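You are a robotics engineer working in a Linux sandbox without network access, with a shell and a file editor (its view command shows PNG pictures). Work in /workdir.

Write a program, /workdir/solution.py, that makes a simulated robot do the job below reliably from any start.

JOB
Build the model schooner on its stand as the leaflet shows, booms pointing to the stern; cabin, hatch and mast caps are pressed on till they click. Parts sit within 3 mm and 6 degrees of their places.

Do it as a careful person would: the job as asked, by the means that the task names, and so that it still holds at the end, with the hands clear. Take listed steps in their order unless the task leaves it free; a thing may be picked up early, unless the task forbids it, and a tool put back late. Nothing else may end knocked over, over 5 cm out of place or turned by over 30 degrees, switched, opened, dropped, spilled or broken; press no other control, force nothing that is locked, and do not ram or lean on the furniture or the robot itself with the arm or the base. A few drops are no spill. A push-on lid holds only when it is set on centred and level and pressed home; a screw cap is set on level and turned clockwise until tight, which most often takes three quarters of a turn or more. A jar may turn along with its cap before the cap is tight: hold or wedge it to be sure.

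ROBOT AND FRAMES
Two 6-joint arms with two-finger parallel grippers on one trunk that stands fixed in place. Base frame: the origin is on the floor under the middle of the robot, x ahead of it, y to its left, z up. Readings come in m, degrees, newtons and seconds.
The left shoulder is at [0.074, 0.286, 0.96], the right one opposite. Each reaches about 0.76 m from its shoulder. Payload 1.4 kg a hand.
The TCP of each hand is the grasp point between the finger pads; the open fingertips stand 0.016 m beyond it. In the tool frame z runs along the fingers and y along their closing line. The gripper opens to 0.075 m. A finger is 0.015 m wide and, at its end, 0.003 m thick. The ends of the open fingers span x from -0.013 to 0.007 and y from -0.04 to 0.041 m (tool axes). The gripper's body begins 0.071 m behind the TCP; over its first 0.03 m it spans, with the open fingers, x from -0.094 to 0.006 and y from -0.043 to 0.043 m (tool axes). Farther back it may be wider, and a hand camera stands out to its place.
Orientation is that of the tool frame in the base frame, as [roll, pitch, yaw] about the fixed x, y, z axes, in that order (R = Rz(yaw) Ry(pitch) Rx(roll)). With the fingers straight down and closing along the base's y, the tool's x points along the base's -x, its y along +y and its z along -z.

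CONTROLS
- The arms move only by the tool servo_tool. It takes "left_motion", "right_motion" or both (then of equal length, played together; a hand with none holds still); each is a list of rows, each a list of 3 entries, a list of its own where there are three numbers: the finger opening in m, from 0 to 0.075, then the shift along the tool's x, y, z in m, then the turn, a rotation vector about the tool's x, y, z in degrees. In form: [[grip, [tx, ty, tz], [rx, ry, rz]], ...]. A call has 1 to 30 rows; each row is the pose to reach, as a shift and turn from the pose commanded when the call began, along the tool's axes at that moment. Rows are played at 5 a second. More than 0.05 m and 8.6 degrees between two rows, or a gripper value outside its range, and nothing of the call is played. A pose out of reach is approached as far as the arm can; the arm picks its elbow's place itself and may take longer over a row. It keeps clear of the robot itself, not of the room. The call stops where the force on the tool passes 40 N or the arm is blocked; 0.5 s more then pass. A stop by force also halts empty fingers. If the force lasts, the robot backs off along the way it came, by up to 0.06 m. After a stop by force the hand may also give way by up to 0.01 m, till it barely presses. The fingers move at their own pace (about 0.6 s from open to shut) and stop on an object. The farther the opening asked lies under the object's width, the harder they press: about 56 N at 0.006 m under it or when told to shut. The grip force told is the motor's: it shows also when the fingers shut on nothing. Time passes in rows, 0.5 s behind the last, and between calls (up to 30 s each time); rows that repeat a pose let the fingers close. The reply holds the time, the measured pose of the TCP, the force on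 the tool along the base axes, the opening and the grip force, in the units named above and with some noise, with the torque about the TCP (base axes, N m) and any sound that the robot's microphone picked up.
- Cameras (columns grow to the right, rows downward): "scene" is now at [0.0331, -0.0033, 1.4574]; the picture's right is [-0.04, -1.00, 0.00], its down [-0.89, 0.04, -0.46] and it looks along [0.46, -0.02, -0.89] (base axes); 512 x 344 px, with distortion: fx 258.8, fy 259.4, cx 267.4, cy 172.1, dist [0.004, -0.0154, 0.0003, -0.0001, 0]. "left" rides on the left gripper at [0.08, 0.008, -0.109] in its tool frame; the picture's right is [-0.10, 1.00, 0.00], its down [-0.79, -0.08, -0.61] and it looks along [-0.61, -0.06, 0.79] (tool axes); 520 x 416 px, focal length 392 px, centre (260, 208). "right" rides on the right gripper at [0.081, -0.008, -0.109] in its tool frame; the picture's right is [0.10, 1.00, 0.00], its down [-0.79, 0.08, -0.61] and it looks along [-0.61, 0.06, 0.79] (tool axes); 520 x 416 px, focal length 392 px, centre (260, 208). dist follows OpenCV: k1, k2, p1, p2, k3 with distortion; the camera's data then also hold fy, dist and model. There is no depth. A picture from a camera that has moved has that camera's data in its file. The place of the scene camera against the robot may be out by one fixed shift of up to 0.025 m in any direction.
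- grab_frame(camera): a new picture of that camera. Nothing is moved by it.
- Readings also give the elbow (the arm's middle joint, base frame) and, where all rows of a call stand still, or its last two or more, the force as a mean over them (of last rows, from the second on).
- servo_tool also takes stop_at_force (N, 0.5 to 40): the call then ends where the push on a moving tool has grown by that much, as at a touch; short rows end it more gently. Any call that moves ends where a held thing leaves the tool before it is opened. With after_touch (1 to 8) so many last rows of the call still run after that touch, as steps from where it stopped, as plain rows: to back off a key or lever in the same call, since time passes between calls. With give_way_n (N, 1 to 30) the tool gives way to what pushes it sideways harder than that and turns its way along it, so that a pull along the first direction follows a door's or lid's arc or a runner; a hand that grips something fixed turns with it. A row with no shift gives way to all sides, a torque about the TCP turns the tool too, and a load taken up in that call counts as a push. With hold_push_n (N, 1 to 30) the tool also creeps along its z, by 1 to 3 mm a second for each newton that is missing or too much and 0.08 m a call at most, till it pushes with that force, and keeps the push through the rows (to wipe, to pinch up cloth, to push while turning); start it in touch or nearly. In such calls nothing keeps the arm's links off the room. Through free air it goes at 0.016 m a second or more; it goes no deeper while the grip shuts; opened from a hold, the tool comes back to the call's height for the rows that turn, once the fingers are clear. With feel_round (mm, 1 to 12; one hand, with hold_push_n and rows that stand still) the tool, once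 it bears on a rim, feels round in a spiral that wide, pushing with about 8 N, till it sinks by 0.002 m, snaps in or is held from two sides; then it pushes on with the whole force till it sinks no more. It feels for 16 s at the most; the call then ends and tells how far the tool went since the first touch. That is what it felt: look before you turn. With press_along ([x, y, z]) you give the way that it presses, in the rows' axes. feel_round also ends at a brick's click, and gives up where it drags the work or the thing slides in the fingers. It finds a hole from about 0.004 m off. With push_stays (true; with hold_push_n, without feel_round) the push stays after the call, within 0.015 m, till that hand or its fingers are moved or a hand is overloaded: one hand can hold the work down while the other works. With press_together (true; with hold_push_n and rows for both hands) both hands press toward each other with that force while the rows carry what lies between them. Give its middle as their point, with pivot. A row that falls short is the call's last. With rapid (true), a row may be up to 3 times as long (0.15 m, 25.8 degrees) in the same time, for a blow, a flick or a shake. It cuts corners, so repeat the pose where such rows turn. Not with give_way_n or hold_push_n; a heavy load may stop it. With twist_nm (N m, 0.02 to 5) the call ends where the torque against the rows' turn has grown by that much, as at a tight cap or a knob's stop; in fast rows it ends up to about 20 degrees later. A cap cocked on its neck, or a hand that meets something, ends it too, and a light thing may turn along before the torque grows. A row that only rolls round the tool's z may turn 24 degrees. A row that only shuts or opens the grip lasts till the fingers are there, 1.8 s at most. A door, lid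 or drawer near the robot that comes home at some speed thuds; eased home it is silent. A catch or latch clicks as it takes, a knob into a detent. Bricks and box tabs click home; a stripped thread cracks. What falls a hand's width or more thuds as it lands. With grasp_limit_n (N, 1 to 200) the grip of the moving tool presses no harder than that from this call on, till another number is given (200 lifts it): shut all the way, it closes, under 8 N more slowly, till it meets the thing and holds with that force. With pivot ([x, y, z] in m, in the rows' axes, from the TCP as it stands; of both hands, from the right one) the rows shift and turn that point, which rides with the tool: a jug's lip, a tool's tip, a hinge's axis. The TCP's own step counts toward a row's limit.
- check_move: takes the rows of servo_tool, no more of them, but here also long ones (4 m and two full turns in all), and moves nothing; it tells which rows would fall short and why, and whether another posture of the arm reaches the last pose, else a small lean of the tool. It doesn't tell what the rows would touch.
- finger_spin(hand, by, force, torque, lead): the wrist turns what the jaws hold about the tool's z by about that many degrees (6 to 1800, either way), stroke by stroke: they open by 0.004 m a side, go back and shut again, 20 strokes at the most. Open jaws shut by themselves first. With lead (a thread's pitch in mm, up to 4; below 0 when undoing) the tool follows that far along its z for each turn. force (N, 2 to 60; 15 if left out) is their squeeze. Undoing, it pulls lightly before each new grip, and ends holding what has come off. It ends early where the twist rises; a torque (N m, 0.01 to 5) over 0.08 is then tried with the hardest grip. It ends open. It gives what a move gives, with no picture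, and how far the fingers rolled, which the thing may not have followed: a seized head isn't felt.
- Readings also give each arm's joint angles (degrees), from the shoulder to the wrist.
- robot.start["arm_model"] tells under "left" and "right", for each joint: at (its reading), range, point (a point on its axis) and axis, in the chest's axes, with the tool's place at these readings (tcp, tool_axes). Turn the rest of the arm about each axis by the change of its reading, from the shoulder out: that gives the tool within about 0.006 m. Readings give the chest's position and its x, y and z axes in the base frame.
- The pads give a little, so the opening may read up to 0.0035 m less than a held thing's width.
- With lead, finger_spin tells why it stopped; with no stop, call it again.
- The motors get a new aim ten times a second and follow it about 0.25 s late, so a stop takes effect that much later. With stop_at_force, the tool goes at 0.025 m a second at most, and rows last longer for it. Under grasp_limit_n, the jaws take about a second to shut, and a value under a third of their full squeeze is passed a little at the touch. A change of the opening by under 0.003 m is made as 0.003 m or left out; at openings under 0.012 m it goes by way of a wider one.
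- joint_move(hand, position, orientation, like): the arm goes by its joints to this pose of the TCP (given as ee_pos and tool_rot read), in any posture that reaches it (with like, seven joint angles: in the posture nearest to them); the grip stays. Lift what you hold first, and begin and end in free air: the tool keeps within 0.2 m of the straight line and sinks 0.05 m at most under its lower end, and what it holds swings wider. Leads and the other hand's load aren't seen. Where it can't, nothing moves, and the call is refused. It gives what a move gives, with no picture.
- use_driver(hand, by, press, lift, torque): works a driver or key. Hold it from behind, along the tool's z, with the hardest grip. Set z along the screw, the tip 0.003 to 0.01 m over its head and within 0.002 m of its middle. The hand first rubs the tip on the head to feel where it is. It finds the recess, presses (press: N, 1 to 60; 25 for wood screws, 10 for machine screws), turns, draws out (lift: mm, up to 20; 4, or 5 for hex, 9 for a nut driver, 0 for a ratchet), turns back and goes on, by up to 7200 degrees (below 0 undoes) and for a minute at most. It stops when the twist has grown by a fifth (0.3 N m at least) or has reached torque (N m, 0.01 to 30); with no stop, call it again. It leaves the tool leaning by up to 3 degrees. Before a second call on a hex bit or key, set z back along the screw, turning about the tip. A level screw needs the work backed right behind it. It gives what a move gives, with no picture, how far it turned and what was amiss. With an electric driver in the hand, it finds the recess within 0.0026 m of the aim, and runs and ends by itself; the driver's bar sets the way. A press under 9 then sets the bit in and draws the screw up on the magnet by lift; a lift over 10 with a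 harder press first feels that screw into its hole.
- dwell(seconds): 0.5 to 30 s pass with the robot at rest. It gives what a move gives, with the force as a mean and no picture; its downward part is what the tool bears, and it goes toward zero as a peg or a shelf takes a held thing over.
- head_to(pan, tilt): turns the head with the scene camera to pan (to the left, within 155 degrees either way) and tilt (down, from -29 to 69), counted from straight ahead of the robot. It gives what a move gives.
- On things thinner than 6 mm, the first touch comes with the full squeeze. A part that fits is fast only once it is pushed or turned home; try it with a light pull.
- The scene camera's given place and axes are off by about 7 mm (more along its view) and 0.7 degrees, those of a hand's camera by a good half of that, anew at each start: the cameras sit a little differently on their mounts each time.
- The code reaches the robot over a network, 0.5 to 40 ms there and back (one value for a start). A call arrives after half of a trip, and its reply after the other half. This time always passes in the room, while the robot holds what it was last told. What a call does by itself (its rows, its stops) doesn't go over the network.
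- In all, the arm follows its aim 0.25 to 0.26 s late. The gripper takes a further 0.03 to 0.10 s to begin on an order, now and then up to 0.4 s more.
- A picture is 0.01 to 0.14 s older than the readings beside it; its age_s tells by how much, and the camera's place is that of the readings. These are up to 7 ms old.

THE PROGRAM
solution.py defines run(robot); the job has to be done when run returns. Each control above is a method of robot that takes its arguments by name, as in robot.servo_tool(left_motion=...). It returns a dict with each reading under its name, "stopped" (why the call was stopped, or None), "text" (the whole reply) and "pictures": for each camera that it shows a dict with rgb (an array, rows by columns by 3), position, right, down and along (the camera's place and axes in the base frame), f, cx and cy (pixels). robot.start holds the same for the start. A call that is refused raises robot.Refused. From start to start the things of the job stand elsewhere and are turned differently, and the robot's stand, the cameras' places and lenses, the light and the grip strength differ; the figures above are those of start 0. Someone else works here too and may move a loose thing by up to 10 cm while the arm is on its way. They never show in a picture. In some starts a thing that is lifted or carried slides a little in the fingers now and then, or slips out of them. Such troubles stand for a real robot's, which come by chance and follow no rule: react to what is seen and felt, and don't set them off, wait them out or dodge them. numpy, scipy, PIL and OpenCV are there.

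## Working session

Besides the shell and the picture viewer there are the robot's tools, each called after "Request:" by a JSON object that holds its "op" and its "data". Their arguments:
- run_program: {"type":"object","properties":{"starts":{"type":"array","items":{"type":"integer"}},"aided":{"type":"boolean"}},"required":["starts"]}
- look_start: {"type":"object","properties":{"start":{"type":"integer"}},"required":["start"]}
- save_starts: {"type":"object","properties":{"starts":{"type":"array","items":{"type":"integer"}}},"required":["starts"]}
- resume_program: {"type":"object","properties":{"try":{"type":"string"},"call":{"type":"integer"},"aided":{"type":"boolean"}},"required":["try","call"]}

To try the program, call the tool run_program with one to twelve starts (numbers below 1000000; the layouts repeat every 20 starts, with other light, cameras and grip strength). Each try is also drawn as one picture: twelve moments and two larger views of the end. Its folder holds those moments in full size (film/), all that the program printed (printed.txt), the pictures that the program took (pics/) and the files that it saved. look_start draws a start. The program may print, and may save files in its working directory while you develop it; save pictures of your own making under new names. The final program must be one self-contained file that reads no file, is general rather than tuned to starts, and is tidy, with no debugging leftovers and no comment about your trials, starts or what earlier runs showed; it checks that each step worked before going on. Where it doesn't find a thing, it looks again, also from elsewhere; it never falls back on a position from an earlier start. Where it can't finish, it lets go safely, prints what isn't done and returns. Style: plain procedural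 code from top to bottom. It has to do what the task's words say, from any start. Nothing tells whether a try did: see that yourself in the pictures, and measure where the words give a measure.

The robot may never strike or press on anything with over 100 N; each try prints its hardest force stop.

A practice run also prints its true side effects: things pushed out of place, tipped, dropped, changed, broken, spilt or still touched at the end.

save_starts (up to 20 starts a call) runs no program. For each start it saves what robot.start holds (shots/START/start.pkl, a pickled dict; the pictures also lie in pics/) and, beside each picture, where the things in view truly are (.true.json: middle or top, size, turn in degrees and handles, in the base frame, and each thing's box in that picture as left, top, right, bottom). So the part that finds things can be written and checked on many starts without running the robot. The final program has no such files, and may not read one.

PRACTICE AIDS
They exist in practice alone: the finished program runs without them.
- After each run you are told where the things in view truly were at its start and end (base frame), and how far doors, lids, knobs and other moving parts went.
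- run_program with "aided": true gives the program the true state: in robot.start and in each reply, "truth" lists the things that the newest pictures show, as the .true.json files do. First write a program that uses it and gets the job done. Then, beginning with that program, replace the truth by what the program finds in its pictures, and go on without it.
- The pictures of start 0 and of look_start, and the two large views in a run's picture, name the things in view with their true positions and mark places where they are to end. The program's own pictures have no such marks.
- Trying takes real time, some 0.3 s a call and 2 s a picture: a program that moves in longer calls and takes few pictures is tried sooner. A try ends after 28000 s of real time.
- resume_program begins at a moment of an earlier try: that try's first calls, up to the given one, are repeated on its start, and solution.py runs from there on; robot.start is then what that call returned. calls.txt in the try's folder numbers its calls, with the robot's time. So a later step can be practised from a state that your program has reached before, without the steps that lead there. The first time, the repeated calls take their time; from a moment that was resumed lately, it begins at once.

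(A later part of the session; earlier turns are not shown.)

```bash
cd /workdir && cat src/e_world.py
```

```text
# ---------------------------------------------------------------- what is known: one Kalman filter over all poses

world = Record()
ARM_ERRORS = np.array([[1.5, 1.5, 1.5, 4, 2.5, 2.5],  # joint offsets in degrees
                       [0.01, 0.05, 0.1, 0.8, 1.5, 2],  # flex in degrees per newton metre
                       [0.03, 0.03, 0.02, 0.03, 0.03, 0.03],  # backlash
                       [0.08, 0.08, 0.08, 0.14, 0.14, 0.14]]) * DEG  # a rest that drifts with the posture
USUAL_ERRORS = np.array([[0, 0, 0, -1, 0, 0], [0, 0.03, 0.03, 0.5, 0.9, 0.6], [-0.148, -0.055, -0.02, 0, -0.04, -0.035], [0] * 6]) * DEG
MOUNT_DOUBT = spread((3.5, 3.5, 7.5), 0.4)


def add_node(name, local, doubt, parent=None, **more):
    """A pose that rides on its parent's; the filter holds its error as a nudge along the parent's axes."""
    slots = len(world.covariance) + np.arange(len(doubt))
    world.covariance = block_diag(world.covariance, doubt)
    world.nodes.append(Record(name=name, local=local, parent=parent, slots=slots, effect=np.eye(6), **more))
    return world.nodes[-1]


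def pose_of(node):
    return ORIGIN if node is None else pose_of(node.parent) @ node.local


def slopes_of(node, point):
    """How the filter's unknowns nudge the node about this point, along the base axes."""
    slopes = np.zeros((6, len(world.covariance)))
    while node is not None:
        above = pose_of(node.parent)
        slopes[:, node.slots] = lever(point - carry(above, node.local[:3, 3])) @ both(above[:3, :3]) @ node.effect
        node = node.parent
    return slopes


def doubt_between(node, reference, point):
    slopes = slopes_of(node, point) - slopes_of(reference, point)
    return slopes @ world.covariance @ slopes.T


def learn(node, reference, information, pull):
    """Takes in a measurement of the node against the reference: its information and its pull on the node."""
    point = pose_of(node)[:3, 3]
    slopes = slopes_of(node, point) - slopes_of(reference, point)
    shared = world.covariance @ slopes.T
    gain = shared @ np.linalg.inv(np.eye(6) + information @ slopes @ shared)
    change = gain @ pull
    world.covariance -= gain @ information @ shared.T
    world.covariance = (world.covariance + world.covariance.T) / 2
    for each in world.nodes:
        if each.name in HANDS:
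            each.errors += change[each.slots].reshape(4, 6)
            update_arm(each)
        else:
            each.local = nudged(each.local, change[each.slots])


def attach(node, parent):
    """From now on the node rides on this parent."""
    pose, above = pose_of(node), pose_of(parent)
    change = np.eye(len(world.covariance))
    change[node.slots] = both(above[:3, :3].T) @ (slopes_of(node, pose[:3, 3]) - slopes_of(parent, pose[:3, 3]))
    world.covariance = change @ world.covariance @ change.T
    node.parent, node.local = parent, inverse(above) @ pose


def loosen(node, doubt, about=None):
    """Allows for an unknown nudge of the node, given along the axes and about the origin of a pose."""
    about = pose_of(node) if about is None else about
    into = both(pose_of(node.parent)[:3, :3].T) @ lever(pose_of(node)[:3, 3] - about[:3, 3]) @ both(about[:3, :3])
    world.covariance[np.ix_(node.slots, node.slots)] += into @ doubt @ into.T


def shake(arm):
    """Allows for an arm being less well known than it seemed."""
    world.covariance[arm.slots[:6], arm.slots[:6]] += (0.25 * ARM_ERRORS[0]) ** 2


def reset(node, parent, local, doubt):
    world.covariance[node.slots, :] = world.covariance[:, node.slots] = 0
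    world.covariance[np.ix_(node.slots, node.slots)] = doubt
    node.parent, node.local = parent, local


def error_terms(arm, q):
    return np.array([np.ones(6), joint_effects(q)[1], np.where(arm.forward, 1, -1), np.ones(6)])


def update_arm(arm):
    """The true joint angles and tool pose that follow from the arm's reading."""
    arm.q = arm.reading + (arm.errors * arm.terms).sum(0)
    arm.local = link_poses(np.eye(4), arm.q)[6]


def note_reading(arm, tool):
    reading = joints_for(SHOULDERS[arm.name], tool)
    moved, arm.reading = norm(reading - arm.reading), reading
    kept, drift = np.exp(-moved / (30 * DEG)) * (0.95 if moved > 0.3 * DEG else 1), arm.slots[18:]
    arm.errors[3] *= kept
    world.covariance[drift, :] *= kept
    world.covariance[:, drift] *= kept
    world.covariance[drift, drift] += (1 - kept ** 2) * ARM_ERRORS[3] ** 2
    arm.terms = error_terms(arm, reading)
    update_arm(arm)
    arm.effect = np.tile(joint_effects(arm.q)[0], 4) * arm.terms.ravel()


def read_tool(reply, hand):
    return frame(reply[hand + "_ee_pos"], Rotation.from_euler("xyz", reply[hand + "_tool_rot"], degrees=True).as_matrix())


def note_reply(reply):
    for hand, arm in world.arms.items():
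        note_reading(arm, read_tool(reply, hand))
        arm.width = reply[hand + "_width"]
    return reply


def begin(robot):
    vars(world).update(robot=robot, covariance=np.zeros((0, 0)), nodes=[], things=[], lost=[], arms={}, fitted={},
                       fixtures={"platform": PLATFORM}, reserved=[], tried=[], sought=[], head=None, failures=0, random=np.random.default_rng(1))
    for hand in HANDS:
        tool = read_tool(robot.start, hand)
        base = add_node("shoulder", shifted(SHOULDERS[hand], (-0.005, 0, 0.003)), spread(14, 0.15))
        arm = add_node(hand, np.eye(4), np.diag(ARM_ERRORS.ravel() ** 2), base, errors=USUAL_ERRORS.copy(),
                       reading=joints_for(SHOULDERS[hand], tool), command=tool, opening=OPEN, synced=False,
                       forward=np.ones(6, bool), trim=np.zeros(6), trims=0)
        axes = both(camera_mount(hand)[:3, :3])
        arm.camera = add_node("camera", camera_mount(hand), axes @ MOUNT_DOUBT @ axes.T, arm, casts=[],
                              given=inverse(tool) @ make_view(robot.start["pictures"][hand]).pose)
        world.arms[hand] = arm
    note_reply(robot.start)


def add_thing(name, local, doubt, parent=None, socket=None):
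    """A thing of the kit; its socket is the hole or pin that it is in or on, and misses counts the views that lacked it."""
    world.things.append(add_node(name, local, doubt, parent, shape=SHAPES[name], socket=socket, misses=0,
                                 confirmed=False, upset=False, clicked=False))
    return world.things[-1]


def forget(thing):
    world.lost.append(Record(name=thing.name, shape=thing.shape, local=pose_of(thing), parent=None))
    world.things = [other for other in world.things if not rides_on(other, thing)]
    world.fitted = {seat: part for seat, part in world.fitted.items() if part in world.things}


def named(name):
    return [thing for thing in world.things if thing.name == name]


def rides_on(node, other):
    return node is not None and (node is other or rides_on(node.parent, other))


def middle_of(thing):
    return carry(pose_of(thing), thing.shape.centre)


def arm_bodies(arm, q=None, opening=None):
    """An arm's bodies as (shape, pose) pairs: fingers, palm, motor, links and camera."""
    poses = link_poses(arm.parent.local, arm.q if q is None else q)
    return (gripper(poses[6], arm.width if opening is None else opening) + [(MOTOR, poses[6])]
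            + [(shape, poses[link]) for link, shape in LINKS.items()] + [(CAMERA_STALK[arm.name], poses[6])])


def placed(things):
    return [(thing.shape, pose_of(thing)) for thing in things]


def snapshot():
    return world.covariance.copy(), [(node, node.local, vars(node).get("errors", np.zeros(0)).copy()) for node in world.nodes]


def restore(saved):
    world.covariance = saved[0].copy()
    for node, local, errors in saved[1]:
        node.local = local
        if node.name in HANDS:
            node.errors = errors.copy()
            update_arm(node)


# ---------------------------------------------------------------- looking

def aim_view(view, without=()):
    """Gives the view its present pose and all that may block its sight."""
    view.pose = pose_of(view.camera)
    view.robot = [body for arm in world.arms.values() for body in arm_bodies(arm)[:3 if view.camera is arm.camera else None]]
    view.blockers = view.robot + placed(thing for thing in world.things if thing not in without)
    return view


def balance(view):
    """Takes the camera's colour cast out of a view; it is learnt from the bare table."""
    places = box(np.linspace(0.25, 0.6, 15), np.linspace(-0.45, 0.45, 40), [TABLE])
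    pixels = project(view, places[in_sight(view, places)])
    if len(pixels) > 50 and len(view.camera.casts) < 7:
        view.camera.casts.append(np.median(-np.diff(np.log(pixels_at(view.image, pixels[None])[0] + 12)), 0) - PALETTE["table"][:2])
    red, blue = np.median(view.camera.casts, 0).clip(-0.12, 0.12) if view.camera.casts else (0, 0)
    view.image = (view.image + 12) * np.exp(np.float32([-red, 0, blue])) - 12
    return view


def take_picture(arm):
    view = make_view(world.robot.grab_frame(camera=arm.name)["pictures"][arm.name])
    note_reading(arm, view.pose @ inverse(arm.camera.given))
    view.camera = arm.camera
    return balance(aim_view(view))


def scene_picture():
    view = make_view(world.robot.grab_frame(camera="scene")["pictures"]["scene"])
    world.head = view.camera = world.head or add_node("head", view.pose, spread(15, 0.8), casts=[])
    return balance(aim_view(view))


def fit_noise(view, shape, pose, edges):
    """The error that a fit can't know of; most of it is in the distance from the camera, the more so the narrower the outline."""
    middle, noise = carry(pose, shape.centre), spread(0.08, 0.2)
    outward = dots(edges.pixels, edges.normals)
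    width = norm(outward - edges.normals @ np.linalg.lstsq(edges.normals, outward, rcond=None)[0]) / len(outward) ** 0.5
    noise[:3, :3] += np.clip(0.3 / (width + 1), 0.006, 0.025) ** 2 * np.outer(middle - view.pose[:3, 3], middle - view.pose[:3, 3])
    return lever(pose[:3, 3] - middle) @ noise @ lever(pose[:3, 3] - middle).T


def evidence(fit, pose, noise, trust=1.0):
    """A fit's information and its pull on this pose, weakened by that noise."""
    damping = trust * np.linalg.inv(np.eye(6) + trust * fit.information @ noise)
    return damping @ fit.information, damping @ (fit.pull + fit.information @ step_between(pose, fit.pose))


def slid(view, pose, shape, pixels):
    """The pose shifted by that many pixels in the picture."""
    distance = (carry(pose, shape.centre) - view.pose[:3, 3]) @ view.pose[:3, 2]
    return shifted(pose, view.pose[:3, :2] @ pixels * distance / view.focal)


def search_starts(view, shape, pose, root, edges, moves, reach):
    """Poses to start a fit from: stepped along the doubt that changes the outline most, then slid to suit the picture."""
    shifts = np.linalg.lstsq(edges.normals, moves, rcond=0.05)[0]
    _, sizes, modes = np.linalg.svd((moves - edges.normals @ shifts) / len(moves) ** 0.5, full_matrices=False)
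    pixels = np.dstack(np.meshgrid(*[np.arange(-reach, reach + 1)] * 2))
    unlikely = dots(pixels @ np.linalg.inv(shifts @ shifts.T + 4 * np.eye(2)), pixels)
    count, found = min(int(sizes[0]), 7), []
    for amount in np.arange(-count, count + 1) * 2.5 / max(count, 1):
        turned = nudged(pose, root @ modes[0] * amount)
        turned = slid(view, turned, shape, -shifts @ modes[0] * amount)
        scores = shift_scores(view, visible_edges(shape, turned, view), reach) - 0.004 * (unlikely + amount ** 2)
        found.append((scores.max(), amount, slid(view, turned, shape, peak_of(scores) - reach)))
    return [start for _, _, start in sorted(found, reverse=True)[:3]]


def measure(view, thing):
    """Fits a thing where it is expected. Returns the fit, or None where too little of it is in sight."""
    aim_view(view, [thing])
    shape, pose = thing.shape, pose_of(thing)
    edges = visible_edges(shape, pose, view)
    if edges.weights.sum() < 10:
        return None
    noise = fit_noise(view, shape, pose, edges)
    doubt = doubt_between(thing, view.camera, pose[:3, 3]) + noise
    root = np.linalg.cholesky(doubt)
    moves = edge_slopes(view, pose, shape.points[edges.index], edges.normals) @ root
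    reach = int(min(3 * lengths(moves).max() + 2, 80))
    starts = [pose] + (search_starts(view, shape, pose, root, edges, moves, reach) if reach > 7 else [])
    fits = [rate(fit_shape(shape, pose, view, doubt, (min(reach, 6), 3, 2) if reach > 3 else (3, 2), start), shape, view) for start in starts]
    for fit in fits:
        fit.surprise = norm(np.linalg.solve(root, step_between(pose, fit.pose))) ** 2
    fit = max(fits, key=lambda fit: fit.score - 0.004 * fit.surprise)
    fit.good = fit.surprise < 40 and fit.support > 0.22 and fit.score > np.interp(reach, (5, 25), (0.4, 0.6 + 4 / (fit.count + 10)))
    if fit.good:
        learn(thing, view.camera, *evidence(fit, pose, noise, 0.3))
    return fit


def measure_all(view, things):
    """Measures these things, the plainest first. An unsure camera tries several to begin with and keeps the best outcome."""
    amounts = {thing: visible_edges(thing.shape, pose_of(thing), aim_view(view, [thing])).weights.sum() for thing in things}
    order = [thing for thing in sorted(amounts, key=amounts.get, reverse=True) if amounts[thing] >= 10]
    unsure = [thing for thing in order if np.trace(doubt_between(thing, view.camera, middle_of(thing))[:3, :3]) > 0.008 ** 2]
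    before, outcomes = snapshot(), []
    for first in unsure[:4] or order[:1]:
        restore(before)
        fits = {thing: measure(view, thing) for thing in sorted(order, key=lambda thing: thing is not first)}
        fits = {thing: fit for thing, fit in fits.items() if fit}
        outcomes.append((sum(fit.score * fit.count for fit in fits.values() if fit.good), len(outcomes), fits, snapshot()))
    _, _, fits, after = max(outcomes, default=(0, 0, {}, before))
    restore(after)
    return fits


def mean_score(fits):
    scores = [fit.count * (fit.score if fit.good else min(fit.score, 0.5)) for fit in fits.values()]
    return sum(scores) / max(1, sum(fit.count for fit in fits.values()))


def measure_or_allow(view, things, mishaps):
    """Measures these things, and again with each mishap allowed for if they don't suit the view well.

    A mishap is a slip, an arm that is off, or both, and the gain by which it has to suit the view better.
    Returns the fits, and whether a mishap is taken to have happened."""
    before = snapshot()
    fits, after, happened = measure_all(view, things), snapshot(), False
    for slip, arm, gain in mishaps:
        if fits and mean_score(fits) < 1.2 - 3 * gain:
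            restore(before)
            if slip:
                loosen(*slip)
            if arm:
                shake(arm)
            wider = measure_all(view, things)
            amount = sum(fit.count for fit in wider.values() if fit.good)
            if amount and mean_score(wider) > mean_score(fits) + gain * (1 + (30 if slip else 130) / amount):
                log("  slipped", slip and slip[0].name, arm and "ARM", round(mean_score(fits), 2), round(mean_score(wider), 2), step_between(dict((n, l) for n, l, _ in after[1])[things[0]], things[0].local) * (1000, 1000, 1000, 57, 57, 57))  #D
                fits, after, happened = wider, snapshot(), True
            restore(after)
    return fits, happened


def study(view, *slips):
    """Measures all that a view shows. An arm may be off, and each slip, (thing, doubt, about), may have happened."""
    groups = [[thing for thing in world.things if rides_on(thing, slip[0]) and not any(rides_on(thing, later[0]) for later in slips[k + 1:])]
              for k, slip in enumerate(slips)]
    steady = [thing for thing in world.things if thing.name != "leaflet" and not any(thing in group for group in groups)]
    view.fits, _ = measure_or_allow(view, steady, [(None, view.camera.parent, 0.22)])
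    for slip, group in zip(slips, groups):
        before, holder = pose_of(slip[0]), slip[0].parent
        mishaps = [(slip, None, 0.15 if holder is view.camera.parent and slip[0].name not in BIG else 0.05)]
        if holder is other_arm(view.camera.parent):
            mishaps.append((slip, holder, 0.15))
        fits, slipped = measure_or_allow(view, group, mishaps)
        view.fits |= fits
        if slipped and slip[0].name == "stand" and norm(step_between(before, pose_of(slip[0]))[:3]) > 2 * MM:
            shake(view.camera.parent)
    view.fields = {}
    for thing, fit in view.fits.items():
        thing.misses = 0 if fit.good else thing.misses + (fit.count > 20 and fit.score < 0.4)
    return aim_view(view)


def look(arm, *slips):
    return study(take_picture(arm), *slips)


def shows(view, thing):
    return thing in view.fits and bool(view.fits[thing].good)


def lacks(view, thing):
    return thing in view.fits and view.fits[thing].count > 20 and view.fits[thing].score < 0.3


def calibrate_mount(arm):
    """Finds the camera's place on its hand from the outline of the open fingers. Returns the view."""
    view, tool, fits = take_picture(arm), pose_of(arm), []
    view.blockers, into = [(PALM, tool)], lever(tool[:3, 3] - view.pose[:3, 3]) @ both(view.pose[:3, :3])
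    for distance in np.arange(-20, 21, 4) * MM:
        start = shifted(tool, view.pose[:3, 2] * distance)
        shift = peak_of(shift_scores(view, visible_edges(OPEN_FINGERS, start, view), 48)) - 48
        start = shifted(start, view.pose[:3, :2] @ shift * 0.13 / view.focal)
        fits.append(fit_shape(OPEN_FINGERS, tool, view, into @ MOUNT_DOUBT @ into.T, (10, 6, 3, 2, 2), start))
    fit = max(fits, key=lambda fit: fit.support)
    log("  mount", arm.name, round(fit.support, 2), step_between(tool, fit.pose)[:3] * 1000)  #D
    if fit.support > 0.56:
        learn(arm, arm.camera, *evidence(fit, tool, spread(0.25, 0.2)))
    return aim_view(view)
```

```bash
cd /workdir && cat src/h_plan.py
```

```text
# ---------------------------------------------------------------- planning grips and the stations on a part's way

def plank_grips(name):
    """Planks are gripped across their top edges, best near the middle."""
    (_, (stern, length, beam), thickness, _, _) = PLANKS[name]
    return [(Y, beam * width, (stern + along * length, 0, thickness - 0.5), (span * length, 0, 0), cost)
            for along, span, width, cost in ((0.46, 0.13, 1, 0), (0.22, 0.06, 0.97, 1.5), (0.68, 0.05, 0.96, 1.5), (0.08, 0.06, 0.85, 3))]


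def sleeve_grips():
    """A gaff is gripped by its sleeve; where it lies flat, the fingertips only just get round that."""
    grips = [(turn(Z * angle * DEG) @ Y, 13.7, (0, 0, 42), (0, 0, 34), abs(angle) / 40) for angle in (0, -25, 25, -45, 45)]
    for side, flip in itertools.product((1, -1), repeat=2):
        axes = turn(Z * side * 71 * DEG)
        grips.append((axes @ Y * flip, 13.7, axes @ (3.5, 0, 42), (0, 0, 30), 6, sorted((20 * flip, 110 * flip))))
    return grips


# closing axis, width, middle and half sizes of the gripped patch, cost;
# for some also the range of the fingers' slant, and whether only the pads' slanting heels touch
GRIPS = {name: plank_grips(name) for name in PLANKS} | {
    "stand": [(turn(Z * angle * DEG) @ Y, 5.5, (0, 0, 65), (0, 0, 38), abs(angle) / 100) for angle in range(-75, 91, 15)],
    "cabin": [(Y, 33.5, (0, 0, 10), (10, 0, 7.8), 0), (X, 37.8, (0, 0, 10), (0, 10, 7.8), 0.1), (Z, 17.8, (0, 0, 8.9), (15, 14, 0), 0.3)],
    "hatch": [(Y, 31.3, (0, 0, 7), (9, 0, 5.8), 0), (X, 27.5, (0, 0, 7), (0, 9, 5.8), 0), (Z, 12.8, (0, 0, 6.4), (12, 13, 0), 0.3)],
    "bowsprit": [(Y, 10.1, (0, 0, 5), (12, 0, 5), 0), (Y, 9.5, (34, 0, 5), (18, 0, 5), 1), (Z, 9.9, (31, 0, 5), (24, 3, 0), 0.5),
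                 (X, 68, (22, 0, 5), (0, 3, 5), 1.5)]
    + [(X * flip, 68, (22, 1.6 * side, 6), (0, 1, 3), 2, sorted((-45 * side * flip, -64 * side * flip))) for side in (1, -1) for flip in (1, -1)],
    "cask": [(Y, 13.7, (0, 0, 8.5), (0, 0, 5), 0), (Z, 25.7, (0, 0, 3.85), (1.2, 1.2, 0), 4)],
    "helm": [(Y, 10.8, (0, 0, 8), (5.4, 0, 8), 0), (X, 14, (-1.6, 0, 9), (0, 5, 7), 0.6),
             (Y, 20.8, (-7.6, 0, 12.4), (1, 0, 0), 3), (Z, 25, (0, 0, 3.5), (1.6, 1.6, 0), 3)],
    "mast": [(Y, 7.5, (0, 0, 85), (0, 0, 40), 0)],
    "jib": [(Y, 10.8, (0, 0, 13), (5.4, 0, 12), 0), (X, 10.8, (0, 0, 12), (0, 5.4, 11), 0.2), (Y, 2.2, (-8, 0, 52), (20, 0, 18), 0.5)]
    + [(X * side, 10.8, (0, 4.2 * side, 18), (0, 1.2, 6), 1, (-56, -45), True) for side in (1, -1)],
    "small gaff": sleeve_grips(), "large gaff": sleeve_grips(),
    "cap": [(Y, 14.6, (0, 0, 6), (0, 0, 5.5), 0)],
}
GRIP_SETS = {}
FINGER_CORNERS = np.unique(FINGERS[1].corners, axis=0)
ROOMY, SLACK, HOVER, TRANSFER = 0.005, 0.008, 0.015, 3.0


def spins_of(name):
    """The turns about its own axis that leave a part looking the same."""
    count = 24 if name in ROUND else 2 if name in ("cabin", "hatch") else 1
    return np.array([frame(axes=turn(Z * 2 * np.pi * k / count)) for k in range(count)])


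def off_the_ground(name, tools, width, margins):
    """The shifts that keep these grips' fingertips over the ground when the part lies with that side up."""
    ups = np.array([rest[2] for rest in rests_of(name)])
    ups = ups[(tools[:, :3, 2] @ ups.T).argmin(1)]
    tips = box((-5, 7), (-width / 2 - 7, width / 2 + 7), (16,)) * MM @ tools[:, :3, :3].transpose(0, 2, 1) + tools[:, None, :3, 3]
    lacking = (SHAPES[name].corners @ ups.T).min(0) + margins - dots(tips, ups[:, None]).min(1)
    return ups * np.maximum(0, lacking)[:, None]


def grip_family(name, count, axis, width, middle, halves, slants=(), by_heel=False):
    """Tool poses that pinch this patch and keep clear of the rest of the part, with a cost for doing either barely, and where they touch."""
    shape, random = SHAPES[name], np.random.default_rng(2)
    patch = box(*(np.linspace(m - h, m + h, min(int(1.4 * h), 30) + 1) for m, h in zip(middle, halves))) * MM
    along = Rotation.from_rotvec(np.outer(random.uniform(*slants or (0, 360), count) * DEG, axis)).apply(X if axis[2] else -Z)
    across = np.outer(random.choice((1,) if slants else (-1, 1), count), axis)
    poses = np.tile(np.eye(4), (count, 1, 1))
    poses[:, :3, :3] = np.stack([np.cross(across, along), across, along], -1)
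    depths = 0.5 + 13 * random.random(count) ** 1.5
    on_pad = np.column_stack([random.uniform(*(-4 - depths, -4) if by_heel else (-5, 6), count), 0 * depths, 16 - depths]) * MM
    poses[:, :3, 3] = random.choice(patch, count) - (poses[:, :3, :3] @ on_pad[..., None])[..., 0]
    poses[::2, :3, 3] += off_the_ground(name, poses, width, random.uniform(2, 3.5, count) * MM)[::2]
    x, _, z = np.moveaxis((patch - poses[:, None, :3, 3]) @ poses[:, :3, :3], -1, 0) / MM
    touch = np.clip([(16 - z) / 4, (z + 11) / 4, (7 - x) / 2, (x + 5 + 0.3 * (16 - z)) / 2], 0, 1).prod(0) + 1e-9
    points = (np.vstack([shape.cloud[::2], shape.corners[::3]]) - poses[:, None, :3, 3]) @ poses[:, :3, :3]
    free = np.array([clearance(PALM, each).min() > 4 * MM for each in points])
    points[..., 1] = abs(points[..., 1]) - (width + 3) * MM / 2
    rooms = np.array([clearance(FINGERS[1], each[each[:, 1] > -MM] * (1, 0, 1) + Y * 2 * MM).min(initial=0.004) for each in points])
    shares = touch.sum(1) / np.percentile(touch.sum(1), 80)
    keep, costs = free & (rooms > 1.5 * MM) & (shares > 0.15), 3 * np.maximum(0, 1 - shares) ** 2 + 5 * (1 - rooms / 0.004) ** 2
    return poses[keep], costs[keep], (touch @ patch / touch.sum(1, keepdims=True))[keep]


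def grips_of(name):
    """Many poses of the tool on a part, each with its width, the lines that the pads align, and a cost."""
    if name not in GRIP_SETS:
        shape, rows = SHAPES[name], []
        for axis, width, middle, halves, cost, *slants in GRIPS[name]:
            count = int((2000 if name in ROUND else 4000 if slants else 7000) / len(GRIPS[name]) ** 0.5)
            for pose, more, contact in zip(*grip_family(name, count, axis, width, middle, halves, *slants)):
                off_centre = norm(np.cross(contact - shape.centre * (name in PLANKS, 0, 1), axis))
                rows.append((pose, width * MM, np.array(halves) > 0, cost + more + off_centre / 0.08))
        GRIP_SETS[name] = Record(**dict(zip(("poses", "widths", "lines", "costs"), map(np.array, zip(*rows)))))
    return GRIP_SETS[name]


def station(local, parent=None, depth=0.0, cost=0.0, final=False, rest=None):
    """A place for a part: on a flat top, or that deep in or on something. From some it comes to rest at another station."""
    return Record(local=local, parent=parent, depth=depth, cost=cost, final=final, rest=rest)


def strain(arm, tools):
    """A cost for coming near the joints' limits or near the end of the arm's reach."""
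    q = joints_for(arm.parent.local, tools)
    spare, stretch = leeway(arm, q), np.maximum(0, 1 - (q[..., 2] - LOWEST[2]) / (45 * DEG))
    costs = np.maximum(0, 1 - spare / (20 * DEG)) ** 2 + np.maximum(0, 1 - spare / (7 * DEG)) ** 2
    return np.where(spare.min(-1) > DEG, costs.sum(-1) + 1.5 * stretch ** 2, np.inf)


def yielding(arm, tools):
    """How far the wrist's joints, all together, give way to each newton that the fingertips press down with."""
    q = joints_for(arm.parent.local, tools)
    tips, pitch = tools[..., :3, 3] + tools[..., :3, 2] * 0.012, q[..., 1:4].sum(-1)
    root = (tools @ inverse(FLANGE))[..., :3, 3]
    ahead = np.stack([np.cos(q[..., 0]), np.sin(q[..., 0]), 0 * pitch], -1)
    out, aside = dots(tips - root, ahead), np.cross(ahead, tips - root)[..., 2]
    return np.hypot(out + WRIST * np.cos(pitch), aside) / STIFFNESS[3]


def rough_costs(arm, tools, widths, depth, obstacles, least):
    """The cost of each tool pose from the arm's reach and from how near the hand's corners come to things."""
    costs = strain(arm, tools)
    index = np.flatnonzero(np.isfinite(costs))
    costs[index] = np.maximum(costs[index], strain(arm, frame(Z * (depth + HOVER if depth else 0.004)) @ tools[index]))
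    finger = FINGER_CORNERS + Y * (widths[index, None, None] + SLACK) / 2
    body = np.tile(np.vstack([PALM.corners, CAMERA_STALK[arm.name].corners]), (len(index), 1, 1))
    points = np.hstack([finger, finger * (1, -1, 1), body]) @ tools[index, :3, :3].transpose(0, 2, 1) + tools[index, None, :3, 3]
    room, (x, y, z) = points[..., 2] - TABLE, np.moveaxis(points, 2, 0).copy()
    for (shape, pose), low, high in zip(obstacles.bodies, obstacles.low - ROOMY, obstacles.high + ROOMY):
        if len(index) and (np.maximum(low - tools[0, :3, 3], tools[0, :3, 3] - high) < 0.2).all():
            near = (x > low[0]) & (x < high[0]) & (y > low[1]) & (y < high[1]) & (z > low[2]) & (z < high[2])
            if near.any():
                near &= room.min(1, keepdims=True) > least
                room[near] = np.minimum(room[near], clearance(shape, carry(inverse(pose), points[near])))
    tips, rest = room[:, :2 * len(FINGER_CORNERS)].min(1), room[:, 2 * len(FINGER_CORNERS):].min(1)
    costs[index] += np.where((tips > 1.6 * least) & (rest > 3 * least), 0.3 * (1 + tools[index, 2, 2]) + 2.5 * np.maximum(0, 1 - tips / 0.005) ** 2
                             + np.maximum(0, 1 - rest / 0.02) ** 2, np.inf)
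    return costs


def room_at(arm, tool, opening, obstacles, enough=ROOMY):
    q = reach(arm, tool)
    return -1 if q is None else gap(arm_bodies(arm, q, opening), obstacles, enough, floor=0)


def examine(arm, shape, pose, tool, width, depth, obstacles, least=MM, slack=SLACK):
    """Whether a grip is free at a station: the least room that it has, and the way out for the empty hand."""
    itself, opening = boxed([([(shape, pose)], 0)]), min(OPEN, width + slack)
    room = room_at(arm, tool, opening, obstacles) if room_at(arm, tool, opening, itself) > least - MM else -1
    for height in (*np.arange(depth + HOVER, 0, -0.03), 0) if depth else ():
        room = room if room < least else min(room, room_at(arm, shifted(tool, Z * height), width, obstacles))
    for way in (-tool[:3, 2], unit(Z - tool[:3, 2]), Z) if room >= least else ():
        rooms = [room]
        for length in np.arange(0.012, 0.13, 0.012):
            out = shifted(tool, way * length)
            own = room_at(arm, out, opening, itself, 0.012)
            rooms.append(room_at(arm, out, opening, obstacles) if own > least else -1)
            if rooms[-1] < least:
                break
            if length > 0.03 and own >= 0.012:
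                return Record(room=min(rooms), out=way * length)
    return None


def cheapest_route(costs, stations, legs):
    """The cheapest chain of up to that many transfers from the first station to a final one."""
    values, tables = np.array([0 if each.final else np.inf for each in stations]), []
    rests = [stations.index(each if each.final else each.rest or each) for each in stations]
    for _ in range(legs):
        arrivals = costs + (values[rests] + [each.cost for each in stations]).astype(costs.dtype)[:, None]
        arrivals[0] = np.inf
        totals = costs + (arrivals.min(0) + TRANSFER)
        tables.append((totals, arrivals))
        values = np.where([each.final for each in stations], 0, totals.min(1))
    route, here = [], 0
    for totals, arrivals in tables[::-1]:
        if np.isfinite(values[0]) and not stations[here].final:
            route.append((here, totals[here].argmin(), arrivals[:, totals[here].argmin()].argmin()))
            here = rests[route[-1][2]]
    return values[0], route


def plan_route(thing, stations, legs, worst=np.inf, overlap=0.0):
    """The first transfer of the best route over these stations, or None. Grips are checked only as they are chosen."""
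    grips, spins, arms = grips_of(thing.name), spins_of(thing.name), list(world.arms.values())
    held = thing.parent in arms
    if held:
        own = dict(poses=inverse(thing.local), widths=thing.width, lines=grips.lines[0], costs=0)
        grips = Record(**{key: np.concatenate([[value], getattr(grips, key)[:None if legs > 1 else 0]]) for key, value in own.items()})
    count, checked = len(grips.poses), {}
    needed = np.where(held & (np.arange(count) == 0), -overlap, MM)
    obstacles = [obstacles_for(arm, [thing], PARKED) for arm in arms]
    poses = np.array([pose_of(each) @ spins for each in stations])
    costs = np.array([[np.hstack([rough_costs(arm, pose @ grips.poses, grips.widths, each.depth, around, MM * (not held)) + grips.costs / 2
                                  for arm, around in zip(arms, obstacles)]) for pose in spun] for spun, each in zip(poses, stations)])
    for cost, spun, each in zip(costs, poses, stations):
        if each.depth and thing.name in CLICKING:
            cost += [np.hstack([100 * yielding(arm, pose @ grips.poses) for arm in arms]) for pose in spun]
    if held:
        costs[0] = np.inf
        costs[0, 0, arms.index(thing.parent) * count] = 0
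        checked[0, 0, arms.index(thing.parent) * count] = None
    least = np.float32(costs.min(1))
    for _ in range(1500):
        value, route = cheapest_route(least, stations, legs)
        if not value < worst:
            return None
        keys = [(n, costs[n, :, column].argmin(), column) for start, column, end in route for n in (start, end)]
        if all(key in checked for key in keys):
            hand, index = divmod(keys[0][2], count)
            to = Record(**vars(stations[route[0][2]]))
            to.local = to.local @ spins[keys[1][1]]
            return Record(arm=arms[hand], grip=grips.poses[index], width=grips.widths[index], lines=grips.lines[index], value=value,
                          spin=spins[keys[0][1]], to=to, out=checked[keys[1]].out,
                          way=[each for _, _, end in route for each in (stations[end], stations[end].rest) if each])
        for n, spin, column in set(keys) - set(checked):
            hand, index = divmod(column, count)
            pose, grip = poses[n, spin], grips.poses[index]
            found = checked[n, spin, column] = examine(arms[hand], thing.shape, pose, pose @ grip, grips.widths[index],
                                                       stations[n].depth, obstacles[hand], needed[index])
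            costs[n, spin, column] += 0.6 * (1 - found.room / ROOMY) ** 2 if found else np.inf
            if not found:
                alike = abs((grips.poses - grip)[:, :3] * (1, 1, 1, 25)).max((1, 2)) < 0.17
                costs[n, spin, hand * count + np.flatnonzero(alike)] += 0.15
            least[n] = costs[n].min(0)
    return None


HULL = make_shape([(np.vstack([box((-134, 100), (-42, 42), (0, 100)), box((168,), (-3, 3), (0, 100))]), "black")], step=6)


def is_loose(thing):
    return thing.name not in ("tray", "leaflet", "stand") and thing not in world.fitted.values()


def apart(one, two, enough):
    """The distance between two (shape, pose) pairs, up to what is enough."""
    return gap([one], boxed([([two], 0)]), enough, floor=0)


def yard_of(name):
    return SHAPES["stand"] if name in ("keel", "red plank") else HULL
< truncated lines 239-256 >
...or each cell of the map, the room that a thing has there, and the height of the ground."""
    tray, big = named("tray")[0], thing.name in BIG
    others = [other for other in world.things if other not in (thing, tray)]
    pits = [(SHAPES["cap"], pose_of(tray) @ frame((x * MM, y * MM, 0))) for x, y, *_ in TRAY_HOLES + TRAY_PINS]
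    off_tray, on_table = room_map(placed([tray])), -(MAP.places[..., :2] @ world.table[:, :2].T + world.table[:, 2]).max(2)
    rooms = [room_map(placed(others)), room_map(world.fixtures.values()) - 0.02, np.where(on_table > 0, 1, 0),
             np.where(off_tray > 0, off_tray, np.where(off_tray < -0.008, room_map(pits) + 0.016 * (not big), 0))]
    if thing.name != "stand":
        rooms.append(room_map([(yard_of(thing.name), world.site)]) - 0.015 * (not big))
    return np.min(rooms, 0), np.where(off_tray > 0, TABLE, TRAY_TOP)


def free_stations(thing, count, rests=()):
    """Places on the table and on the tray, clear of other things, where the part can be put down."""
    (rooms, ground), reserved, found = free_ground(thing), boxed([(world.reserved + [PLATFORM], 0)]), []
    rests = rests or [rest for rest in rests_of(thing.name) if thing.name != "cask" or rest[2, 2] < 0.9]
    for rest in rests:
        x, y, yaw = world.random.uniform((0.2, -0.6, 0), (0.58, 0.6, 2 * np.pi), (30000 if thing.name in BIG else 1500, 3)).T
        poses = np.tile(np.eye(4), (len(x), 1, 1))
        poses[:, :3, :3], poses[:, 0, 3], poses[:, 1, 3] = Rotation.from_rotvec(np.outer(yaw, Z)).as_matrix(), x, y
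        lying = resting(thing.name, rest, np.zeros(3))
        outline = carry(lying, thing.shape.cloud)
        outline = outline[np.unique((outline[:, :2] / (0.2 * thing.shape.radius)).round(), axis=0, return_index=True)[1].tolist()
                          + ConvexHull(outline[:, :2]).vertices.tolist()]
        u, v = np.moveaxis(project(MAP, outline @ poses[:, :3, :3].transpose(0, 2, 1) + poses[:, None, :3, 3] + Z * TABLE)
                           .astype(int).clip(0, MAP.size - 1), -1, 0)
        room = rooms[v, u].min(1)
        free = np.flatnonzero(room > (0.008 if thing.name == "stand" else 0.016 if thing.name in PLANKS else 0.025))
        places = (station(shifted(poses[k] @ lying, Z * ground[v[k, 0], u[k, 0]]), cost=2 * max(0, 1 - room[k] / 0.05)) for k in free)
        found += itertools.islice((place for place in places if gap([(thing.shape, place.local)], reserved, floor=0) > 0.015),
                                  math.ceil(count / len(rests)))
    return found + pile_stations(thing)


def leaning_stations(thing, places):
    """At these places, a part can also be set down leaning a little to a side on which it is too broad to topple."""
    found = []
    for place in places if thing.name in ("cabin", "hatch", "helm", "bowsprit") else ():
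        corners = carry(place.local, thing.shape.corners)
        ground = carry(place.local, thing.shape.centre) * (1, 1, 0) + Z * corners[:, 2].min()
        level = [axis for axis in place.local[:3, :3].T if abs(axis[2]) < 0.1]
        hinges = [axis for axis in level if np.ptp(corners @ np.cross(axis, Z)) > 0.7 * np.ptp(corners[:, 2])]
        for side in (1, -1) if hinges and len(level) == 2 else ():
            axes = turn(hinges[world.random.integers(len(hinges))] * side * 20 * DEG) @ place.local[:3, :3]
            found.append(station(resting(thing.name, axes, ground), cost=place.cost + 1.5, rest=place))
    return found


def raised_stations(thing, places):
    """A square peg is loose in its hole, so it can be let go a little before it is home."""
    return [station(shifted(place.local, Z * 0.003), place.parent, place.depth - 0.003, place.cost + 2, place.final, place)
            for place in places if place.depth and not place.rest and thing.name in ("helm", "bowsprit")]


def pile_stations(thing):
    """A plank can also wait on one that is needed later."""
    later = [*PLANKS][[*PLANKS].index(thing.name) + 1:] if thing.name in PLANKS else []
    places = [station(pose_of(other) @ resting(thing.name, turn(Z * yaw), other.shape.centre * (1, 1, 2)), cost=3)
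              for other in world.things if other.name in later and pose_of(other)[2, 2] > 0.999 for yaw in (0, np.pi)]
    return [place for place in places if has_room(thing, place) and not in_the_yard(thing.name, place.local, world.site)]


def turns_of(name):
    """The turns, in degrees, with which a part can sit in or on a socket."""
    return (0, 90, 180, 270) if name in ("helm", "bowsprit", "jib") else (0, -50, 50, -130, 130, 180) if "gaff" in name else (0,)


def tray_stations(name):
    """The holes or pins of the tray that take this part, with each way that it can be turned there."""
    places = TRAY_PINS if "gaff" in name else [hole[:2] for hole in TRAY_HOLES if hole[2] == BORES.get(name)]
    depth = 27 * MM if "gaff" in name else -SHAPES[name].corners[:, 2].min()
    return [station(frame((x * MM, y * MM, 0), turn(Z * (angle - 90) * DEG)), tray, depth, 1.5)
            for tray in named("tray") for angle in turns_of(name) for x, y in places]


def seat_stations(seat):
    """The seat, and for a part that can sit there turned wrongly, those ways as stations on its way."""
    name, base, place, depth, _ = SEATS[seat]
    base = world.fitted.get(base) or named("stand")[0]
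    return [station(frame(np.array(place) * MM, turn(Z * angle * DEG)), base, depth * MM, 1.5 * (angle != 0), angle == 0)
            for angle in turns_of(name)]


def has_room(thing, place):
    others = [other for other in world.things if other not in (thing, place.parent)]
    bodies = [(thing.shape, shifted(pose_of(place), Z * height)) for height in (0.005, place.depth + HOVER)]
    return gap(bodies, boxed([(placed(others) + world.reserved + [PLATFORM], 0)]), 0.004) >= 0.004


def remoteness(place):
    """How far a place is outside of the range in which an arm works best."""
    return max(0, abs(min(norm((place - arm.parent.local[:3, 3])[:2]) for arm in world.arms.values()) - 0.35) - 0.12)


def spare_stations(thing, count):
    """Final stations where a thing can wait; the more it is tipped over there, the more they cost."""
    places = free_stations(thing, count) + [place for place in tray_stations(thing.name) if has_room(thing, place)]
    return [station(place.local, place.parent, place.depth, place.cost + 2 * (1 - place.local[2, 2]), True)
            for place in places if norm(pose_of(place)[:3, 3] - pose_of(thing)[:3, 3]) > 0.012]


def route_to(thing, stations):
    """The first transfer toward a final one of these stations: straight there if that is easy, else by way of others."""
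    start = [station(pose_of(thing), depth=thing.socket.depth if thing.socket else 0)]
    direct = plan_route(thing, start + [each for each in stations if each.final], 1)
    if direct and direct.value < 2.2 * TRANSFER:
        return direct
    stations = [each for each in stations + tray_stations(thing.name) if each.final or has_room(thing, each)]
    for count, legs in ((24, 3), (56, 4)):
        places = free_stations(thing, count)
        places += leaning_stations(thing, places[::1 if legs > 3 else 3]) + raised_stations(thing, stations)
        roundabout = plan_route(thing, start + stations + places, legs, direct.value - 1 if direct else np.inf)
        if roundabout or direct:
            return roundabout or direct
    return None


def snatches_of(thing, pose):
    """Grips from any side on a small part that lies in this pose; the pads then turn it as they will."""
    _, width, middle, *_ = GRIPS[thing.name][0]
    cloud, middle = carry(pose, thing.shape.cloud[::2]), carry(pose, np.array(middle) * MM)
    tools = fingertips_on(middle, 62, 35, 80000)[0]
    ground = max(cloud[:, 2].min(), TRAY_TOP if middle[2] > TRAY_TOP else TABLE)
    tools[:, :3, 3] = middle - tools[:, :3, :3] @ (MM, 0, 12 * MM)
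    around, raised = boxed([([PLATFORM, *placed(named("tray"))], 0)]), frame(Z * 0.009) @ tools
    tools = tools[np.min([rough_costs(arm, raised, np.zeros(len(tools)), 0, around, 0) for arm in world.arms.values()], 0) < np.inf][:2000]
    points = (cloud - tools[:, None, :3, 3]) @ tools[:, :3, :3]
    spans = np.array([each[:, 1] * (clearance(FINGERS[1], each * (1, 0, 1) + Y * 2 * MM) < 3 * MM) for each in points])
    widths = np.ptp(spans, axis=1)
    tools[:, :3, 3] += tools[:, :3, 1] * (spans.max(1) - widths / 2)[:, None]
    tips = 2.3 * MM + abs(tools[:, 2, 1]) * (widths + SLACK + 0.005) / 2
    tools[:, 2, 3] = ground + tips - (tools[:, 2, :3] @ box((-5, 7), (0,), (16,)).T * MM).min(1)
    shallow = (tips + abs(tools[:, 2, 1]) * width * MM / 2) / ((cloud[:, 2].max() - ground) * (0.55 if thing.name in ROUND else 0.82))
    keep = (shallow < 1) & (widths < OPEN - SLACK)
    return inverse(pose) @ tools[keep], widths[keep], np.zeros((keep.sum(), 3), bool), (5 + 5 * shallow ** 2 + 100 * widths)[keep]


def easiest_grip(thing, pose, others):
    """The least bothersome grip on a thing in this pose, with those of the others that have to go for it and the room that the arm needs."""
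    depth, options = thing.socket.depth if thing.socket else 0, [Record(cost=np.inf, gone=[], bodies=[])]
    sets = [vars(grips_of(thing.name)).values()] * len(spins_of(thing.name))
    sets += [snatches_of(thing, pose)] if thing.shape.radius < 0.04 and not depth else []
    spins = np.repeat([*spins_of(thing.name), np.eye(4)][:len(sets)], [len(poses) for poses, *_ in sets], 0)
    grips, widths, lines, own_costs = map(np.concatenate, zip(*sets))
    tools = pose @ spins @ grips
    for arm in world.arms.values():
        fixed = obstacles_for(arm, [thing, *others], PARKED)
        costs = rough_costs(arm, tools, widths, depth, fixed, MM) + own_costs / 2
        order = np.argsort(costs + 4 * world.random.random(len(costs)))[:min(300, np.isfinite(costs).sum())]
        examined = ((k, examine(arm, thing.shape, pose, tools[k], widths[k], depth, fixed)) for k in order)
        for k, found in itertools.islice(((k, found) for k, found in examined if found), 40):
            bodies = bodies_along(arm, tools[k], (0, found.out, Z * (depth + HOVER)), widths[k] + SLACK)
            gone = in_the_path(bodies, others)
            options.append(Record(cost=costs[k] + bother_of(gone), gone=gone, bodies=bodies, arm=arm, spin=spins[k], out=found.out,
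                                  grip=grips[k], width=widths[k], lines=lines[k]))
    return min(options, key=lambda option: option.cost)


def bodies_along(arm, tool, steps, opening):
    """The arm's bodies at each of these steps from a pose of the tool."""
    return [body for step in steps for body in arm_bodies(arm, joints_for(arm.parent.local, shifted(tool, step)), opening)]


def in_the_path(bodies, things):
    return [thing for thing in things if gap(bodies, boxed([(placed([thing]), 0)]), 0.006, floor=0) < 0.006]


def bother_of(things):
    return sum(5 if thing.name == "mast" else 3 if thing.socket else 2 for thing in things)


def fingertips_behind(thing, way):
    """Many poses of the tool whose shut fingertips stand just behind a small part, and a cost for each."""
    cloud = carry(pose_of(thing), thing.shape.cloud)
    tools, slants = fingertips_on(np.array([*cloud.mean(0)[:2], cloud[:, 2].min() + 0.006]), 62, 45, 6000)
    fingers = np.vstack([finger.cloud for finger in FINGERS.values()]) @ tools[:, :3, :3].transpose(0, 2, 1) + tools[:, None, :3, 3]
    ahead = np.where(fingers[..., 2] < cloud[:, 2].max() + 0.006, fingers @ way, -np.inf).max(1) - (cloud @ way).min()
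    tools[:, :3, 3] -= np.outer(ahead + 0.004, way)
    return tools, slants + 100 * ahead


def fingertips_atop(thing, way):
    """Many poses of the tool whose shut fingertips rest on a plank, and a cost for each; lengthwise it can be drawn by its end."""
    pose, options = pose_of(thing), []
    tops, along = carry(pose, thing.shape.skin[thing.shape.skin[:, 3:6] @ pose[2, :3] > 0.7, :3]), pose[:3, 0] @ way
    for share in (0, 0.3, 0.5, 0.7) if abs(along) > 0.6 else (0,):
        spot = middle_of(thing) + pose[:3, 0] * np.sign(along) * share * thing.shape.radius
        tools, slants = fingertips_on(tops[(lengths((tops - spot)[:, :2]) - 3 * tops[:, 2]).argmin()], 62, 25)
        options.append((tools, slants + 3 * (share / max(abs(along), 0.6)) ** 2))
    return map(np.concatenate, zip(*options))


def plan_drag(thing, shift, without):
    """An arm and a pose of its shut fingers from which they can slide a thing that far, or None."""
    tools, costs = (fingertips_atop if thing.name in PLANKS else fingertips_behind)(thing, unit(shift))
    options = []
    for arm in world.arms.values():
        strains = np.maximum(strain(arm, frame(Z * 0.01) @ tools), strain(arm, frame(shift - Z * 0.003) @ tools))
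        options += zip(costs + strains + rough_costs(arm, frame(Z * 0.002) @ tools, 0 * costs, 0, obstacles_for(arm, [thing, *without], PARKED), 0) / 10,
                       itertools.repeat(arm), tools)
    return first_clear(options, (0, shift / 2, shift), [thing, *without])


def plan_press(thing):
    """An arm and a pose of its shut fingers from which they can press straight down on the thing, or None."""
    tools, slants = fingertips_on(carry(pose_of(thing), Z * thing.shape.corners[:, 2].max()), 60, 10)
    options = [option for arm in world.arms.values()
               for option in zip(strain(arm, tools) + 30 * yielding(arm, tools) + slants, itertools.repeat(arm), tools)]
    return first_clear(options, [Z * 0.003], [thing])


def fingertips_on(point, tilt, roll, count=3000):
    """Many poses of the tool, slanted by up to these angles, whose shut fingertips rest on the point; and a cost for their slants."""
    angles = world.random.uniform(-1, 1, (count, 3)) * (roll * DEG, tilt * DEG, np.pi)
    tools = np.tile(np.eye(4), (len(angles), 1, 1))
    tools[:, :3, :3] = Rotation.from_euler("xyz", angles).as_matrix() @ DOWN
    tips = tools[:, :3, :3] @ box((-5, 7), (-2.7, 2.7), (16,)).T * MM
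    lowness = np.exp(-tips[:, 2:] / MM)
    tools[:, :3, 3] = point - (tips * lowness).sum(2) / lowness.sum(2)
    return tools, angles ** 2 @ (4, 1, 0)


def first_clear(options, steps, without):
    """The cheapest of these arms and tool poses whose hand has room at each step from there and on its way in."""
    obstacles = {arm: obstacles_for(arm, without, PARKED) for arm in world.arms.values()}
    backs = {arm: np.vstack([PALM.corners, CAMERA_STALK[arm.name].corners]) for arm in obstacles}
    options = [(cost, arm, tool) for cost, arm, tool in options if cost < np.inf and carry(tool, backs[arm])[:, 2].min() > TABLE + 0.008]
    for least, (_, arm, tool) in itertools.product((0.004, MM), sorted(options, key=lambda option: option[0])[:400]):
        if all(room_at(arm, shifted(tool, step), 0, obstacles[arm]) >= least for step in (*steps, Z * 0.01, way_off(tool))):
            return arm, tool
    return None


def way_off(tool):
    return Z * 0.012 - tool[:3, 2] * 0.025
```

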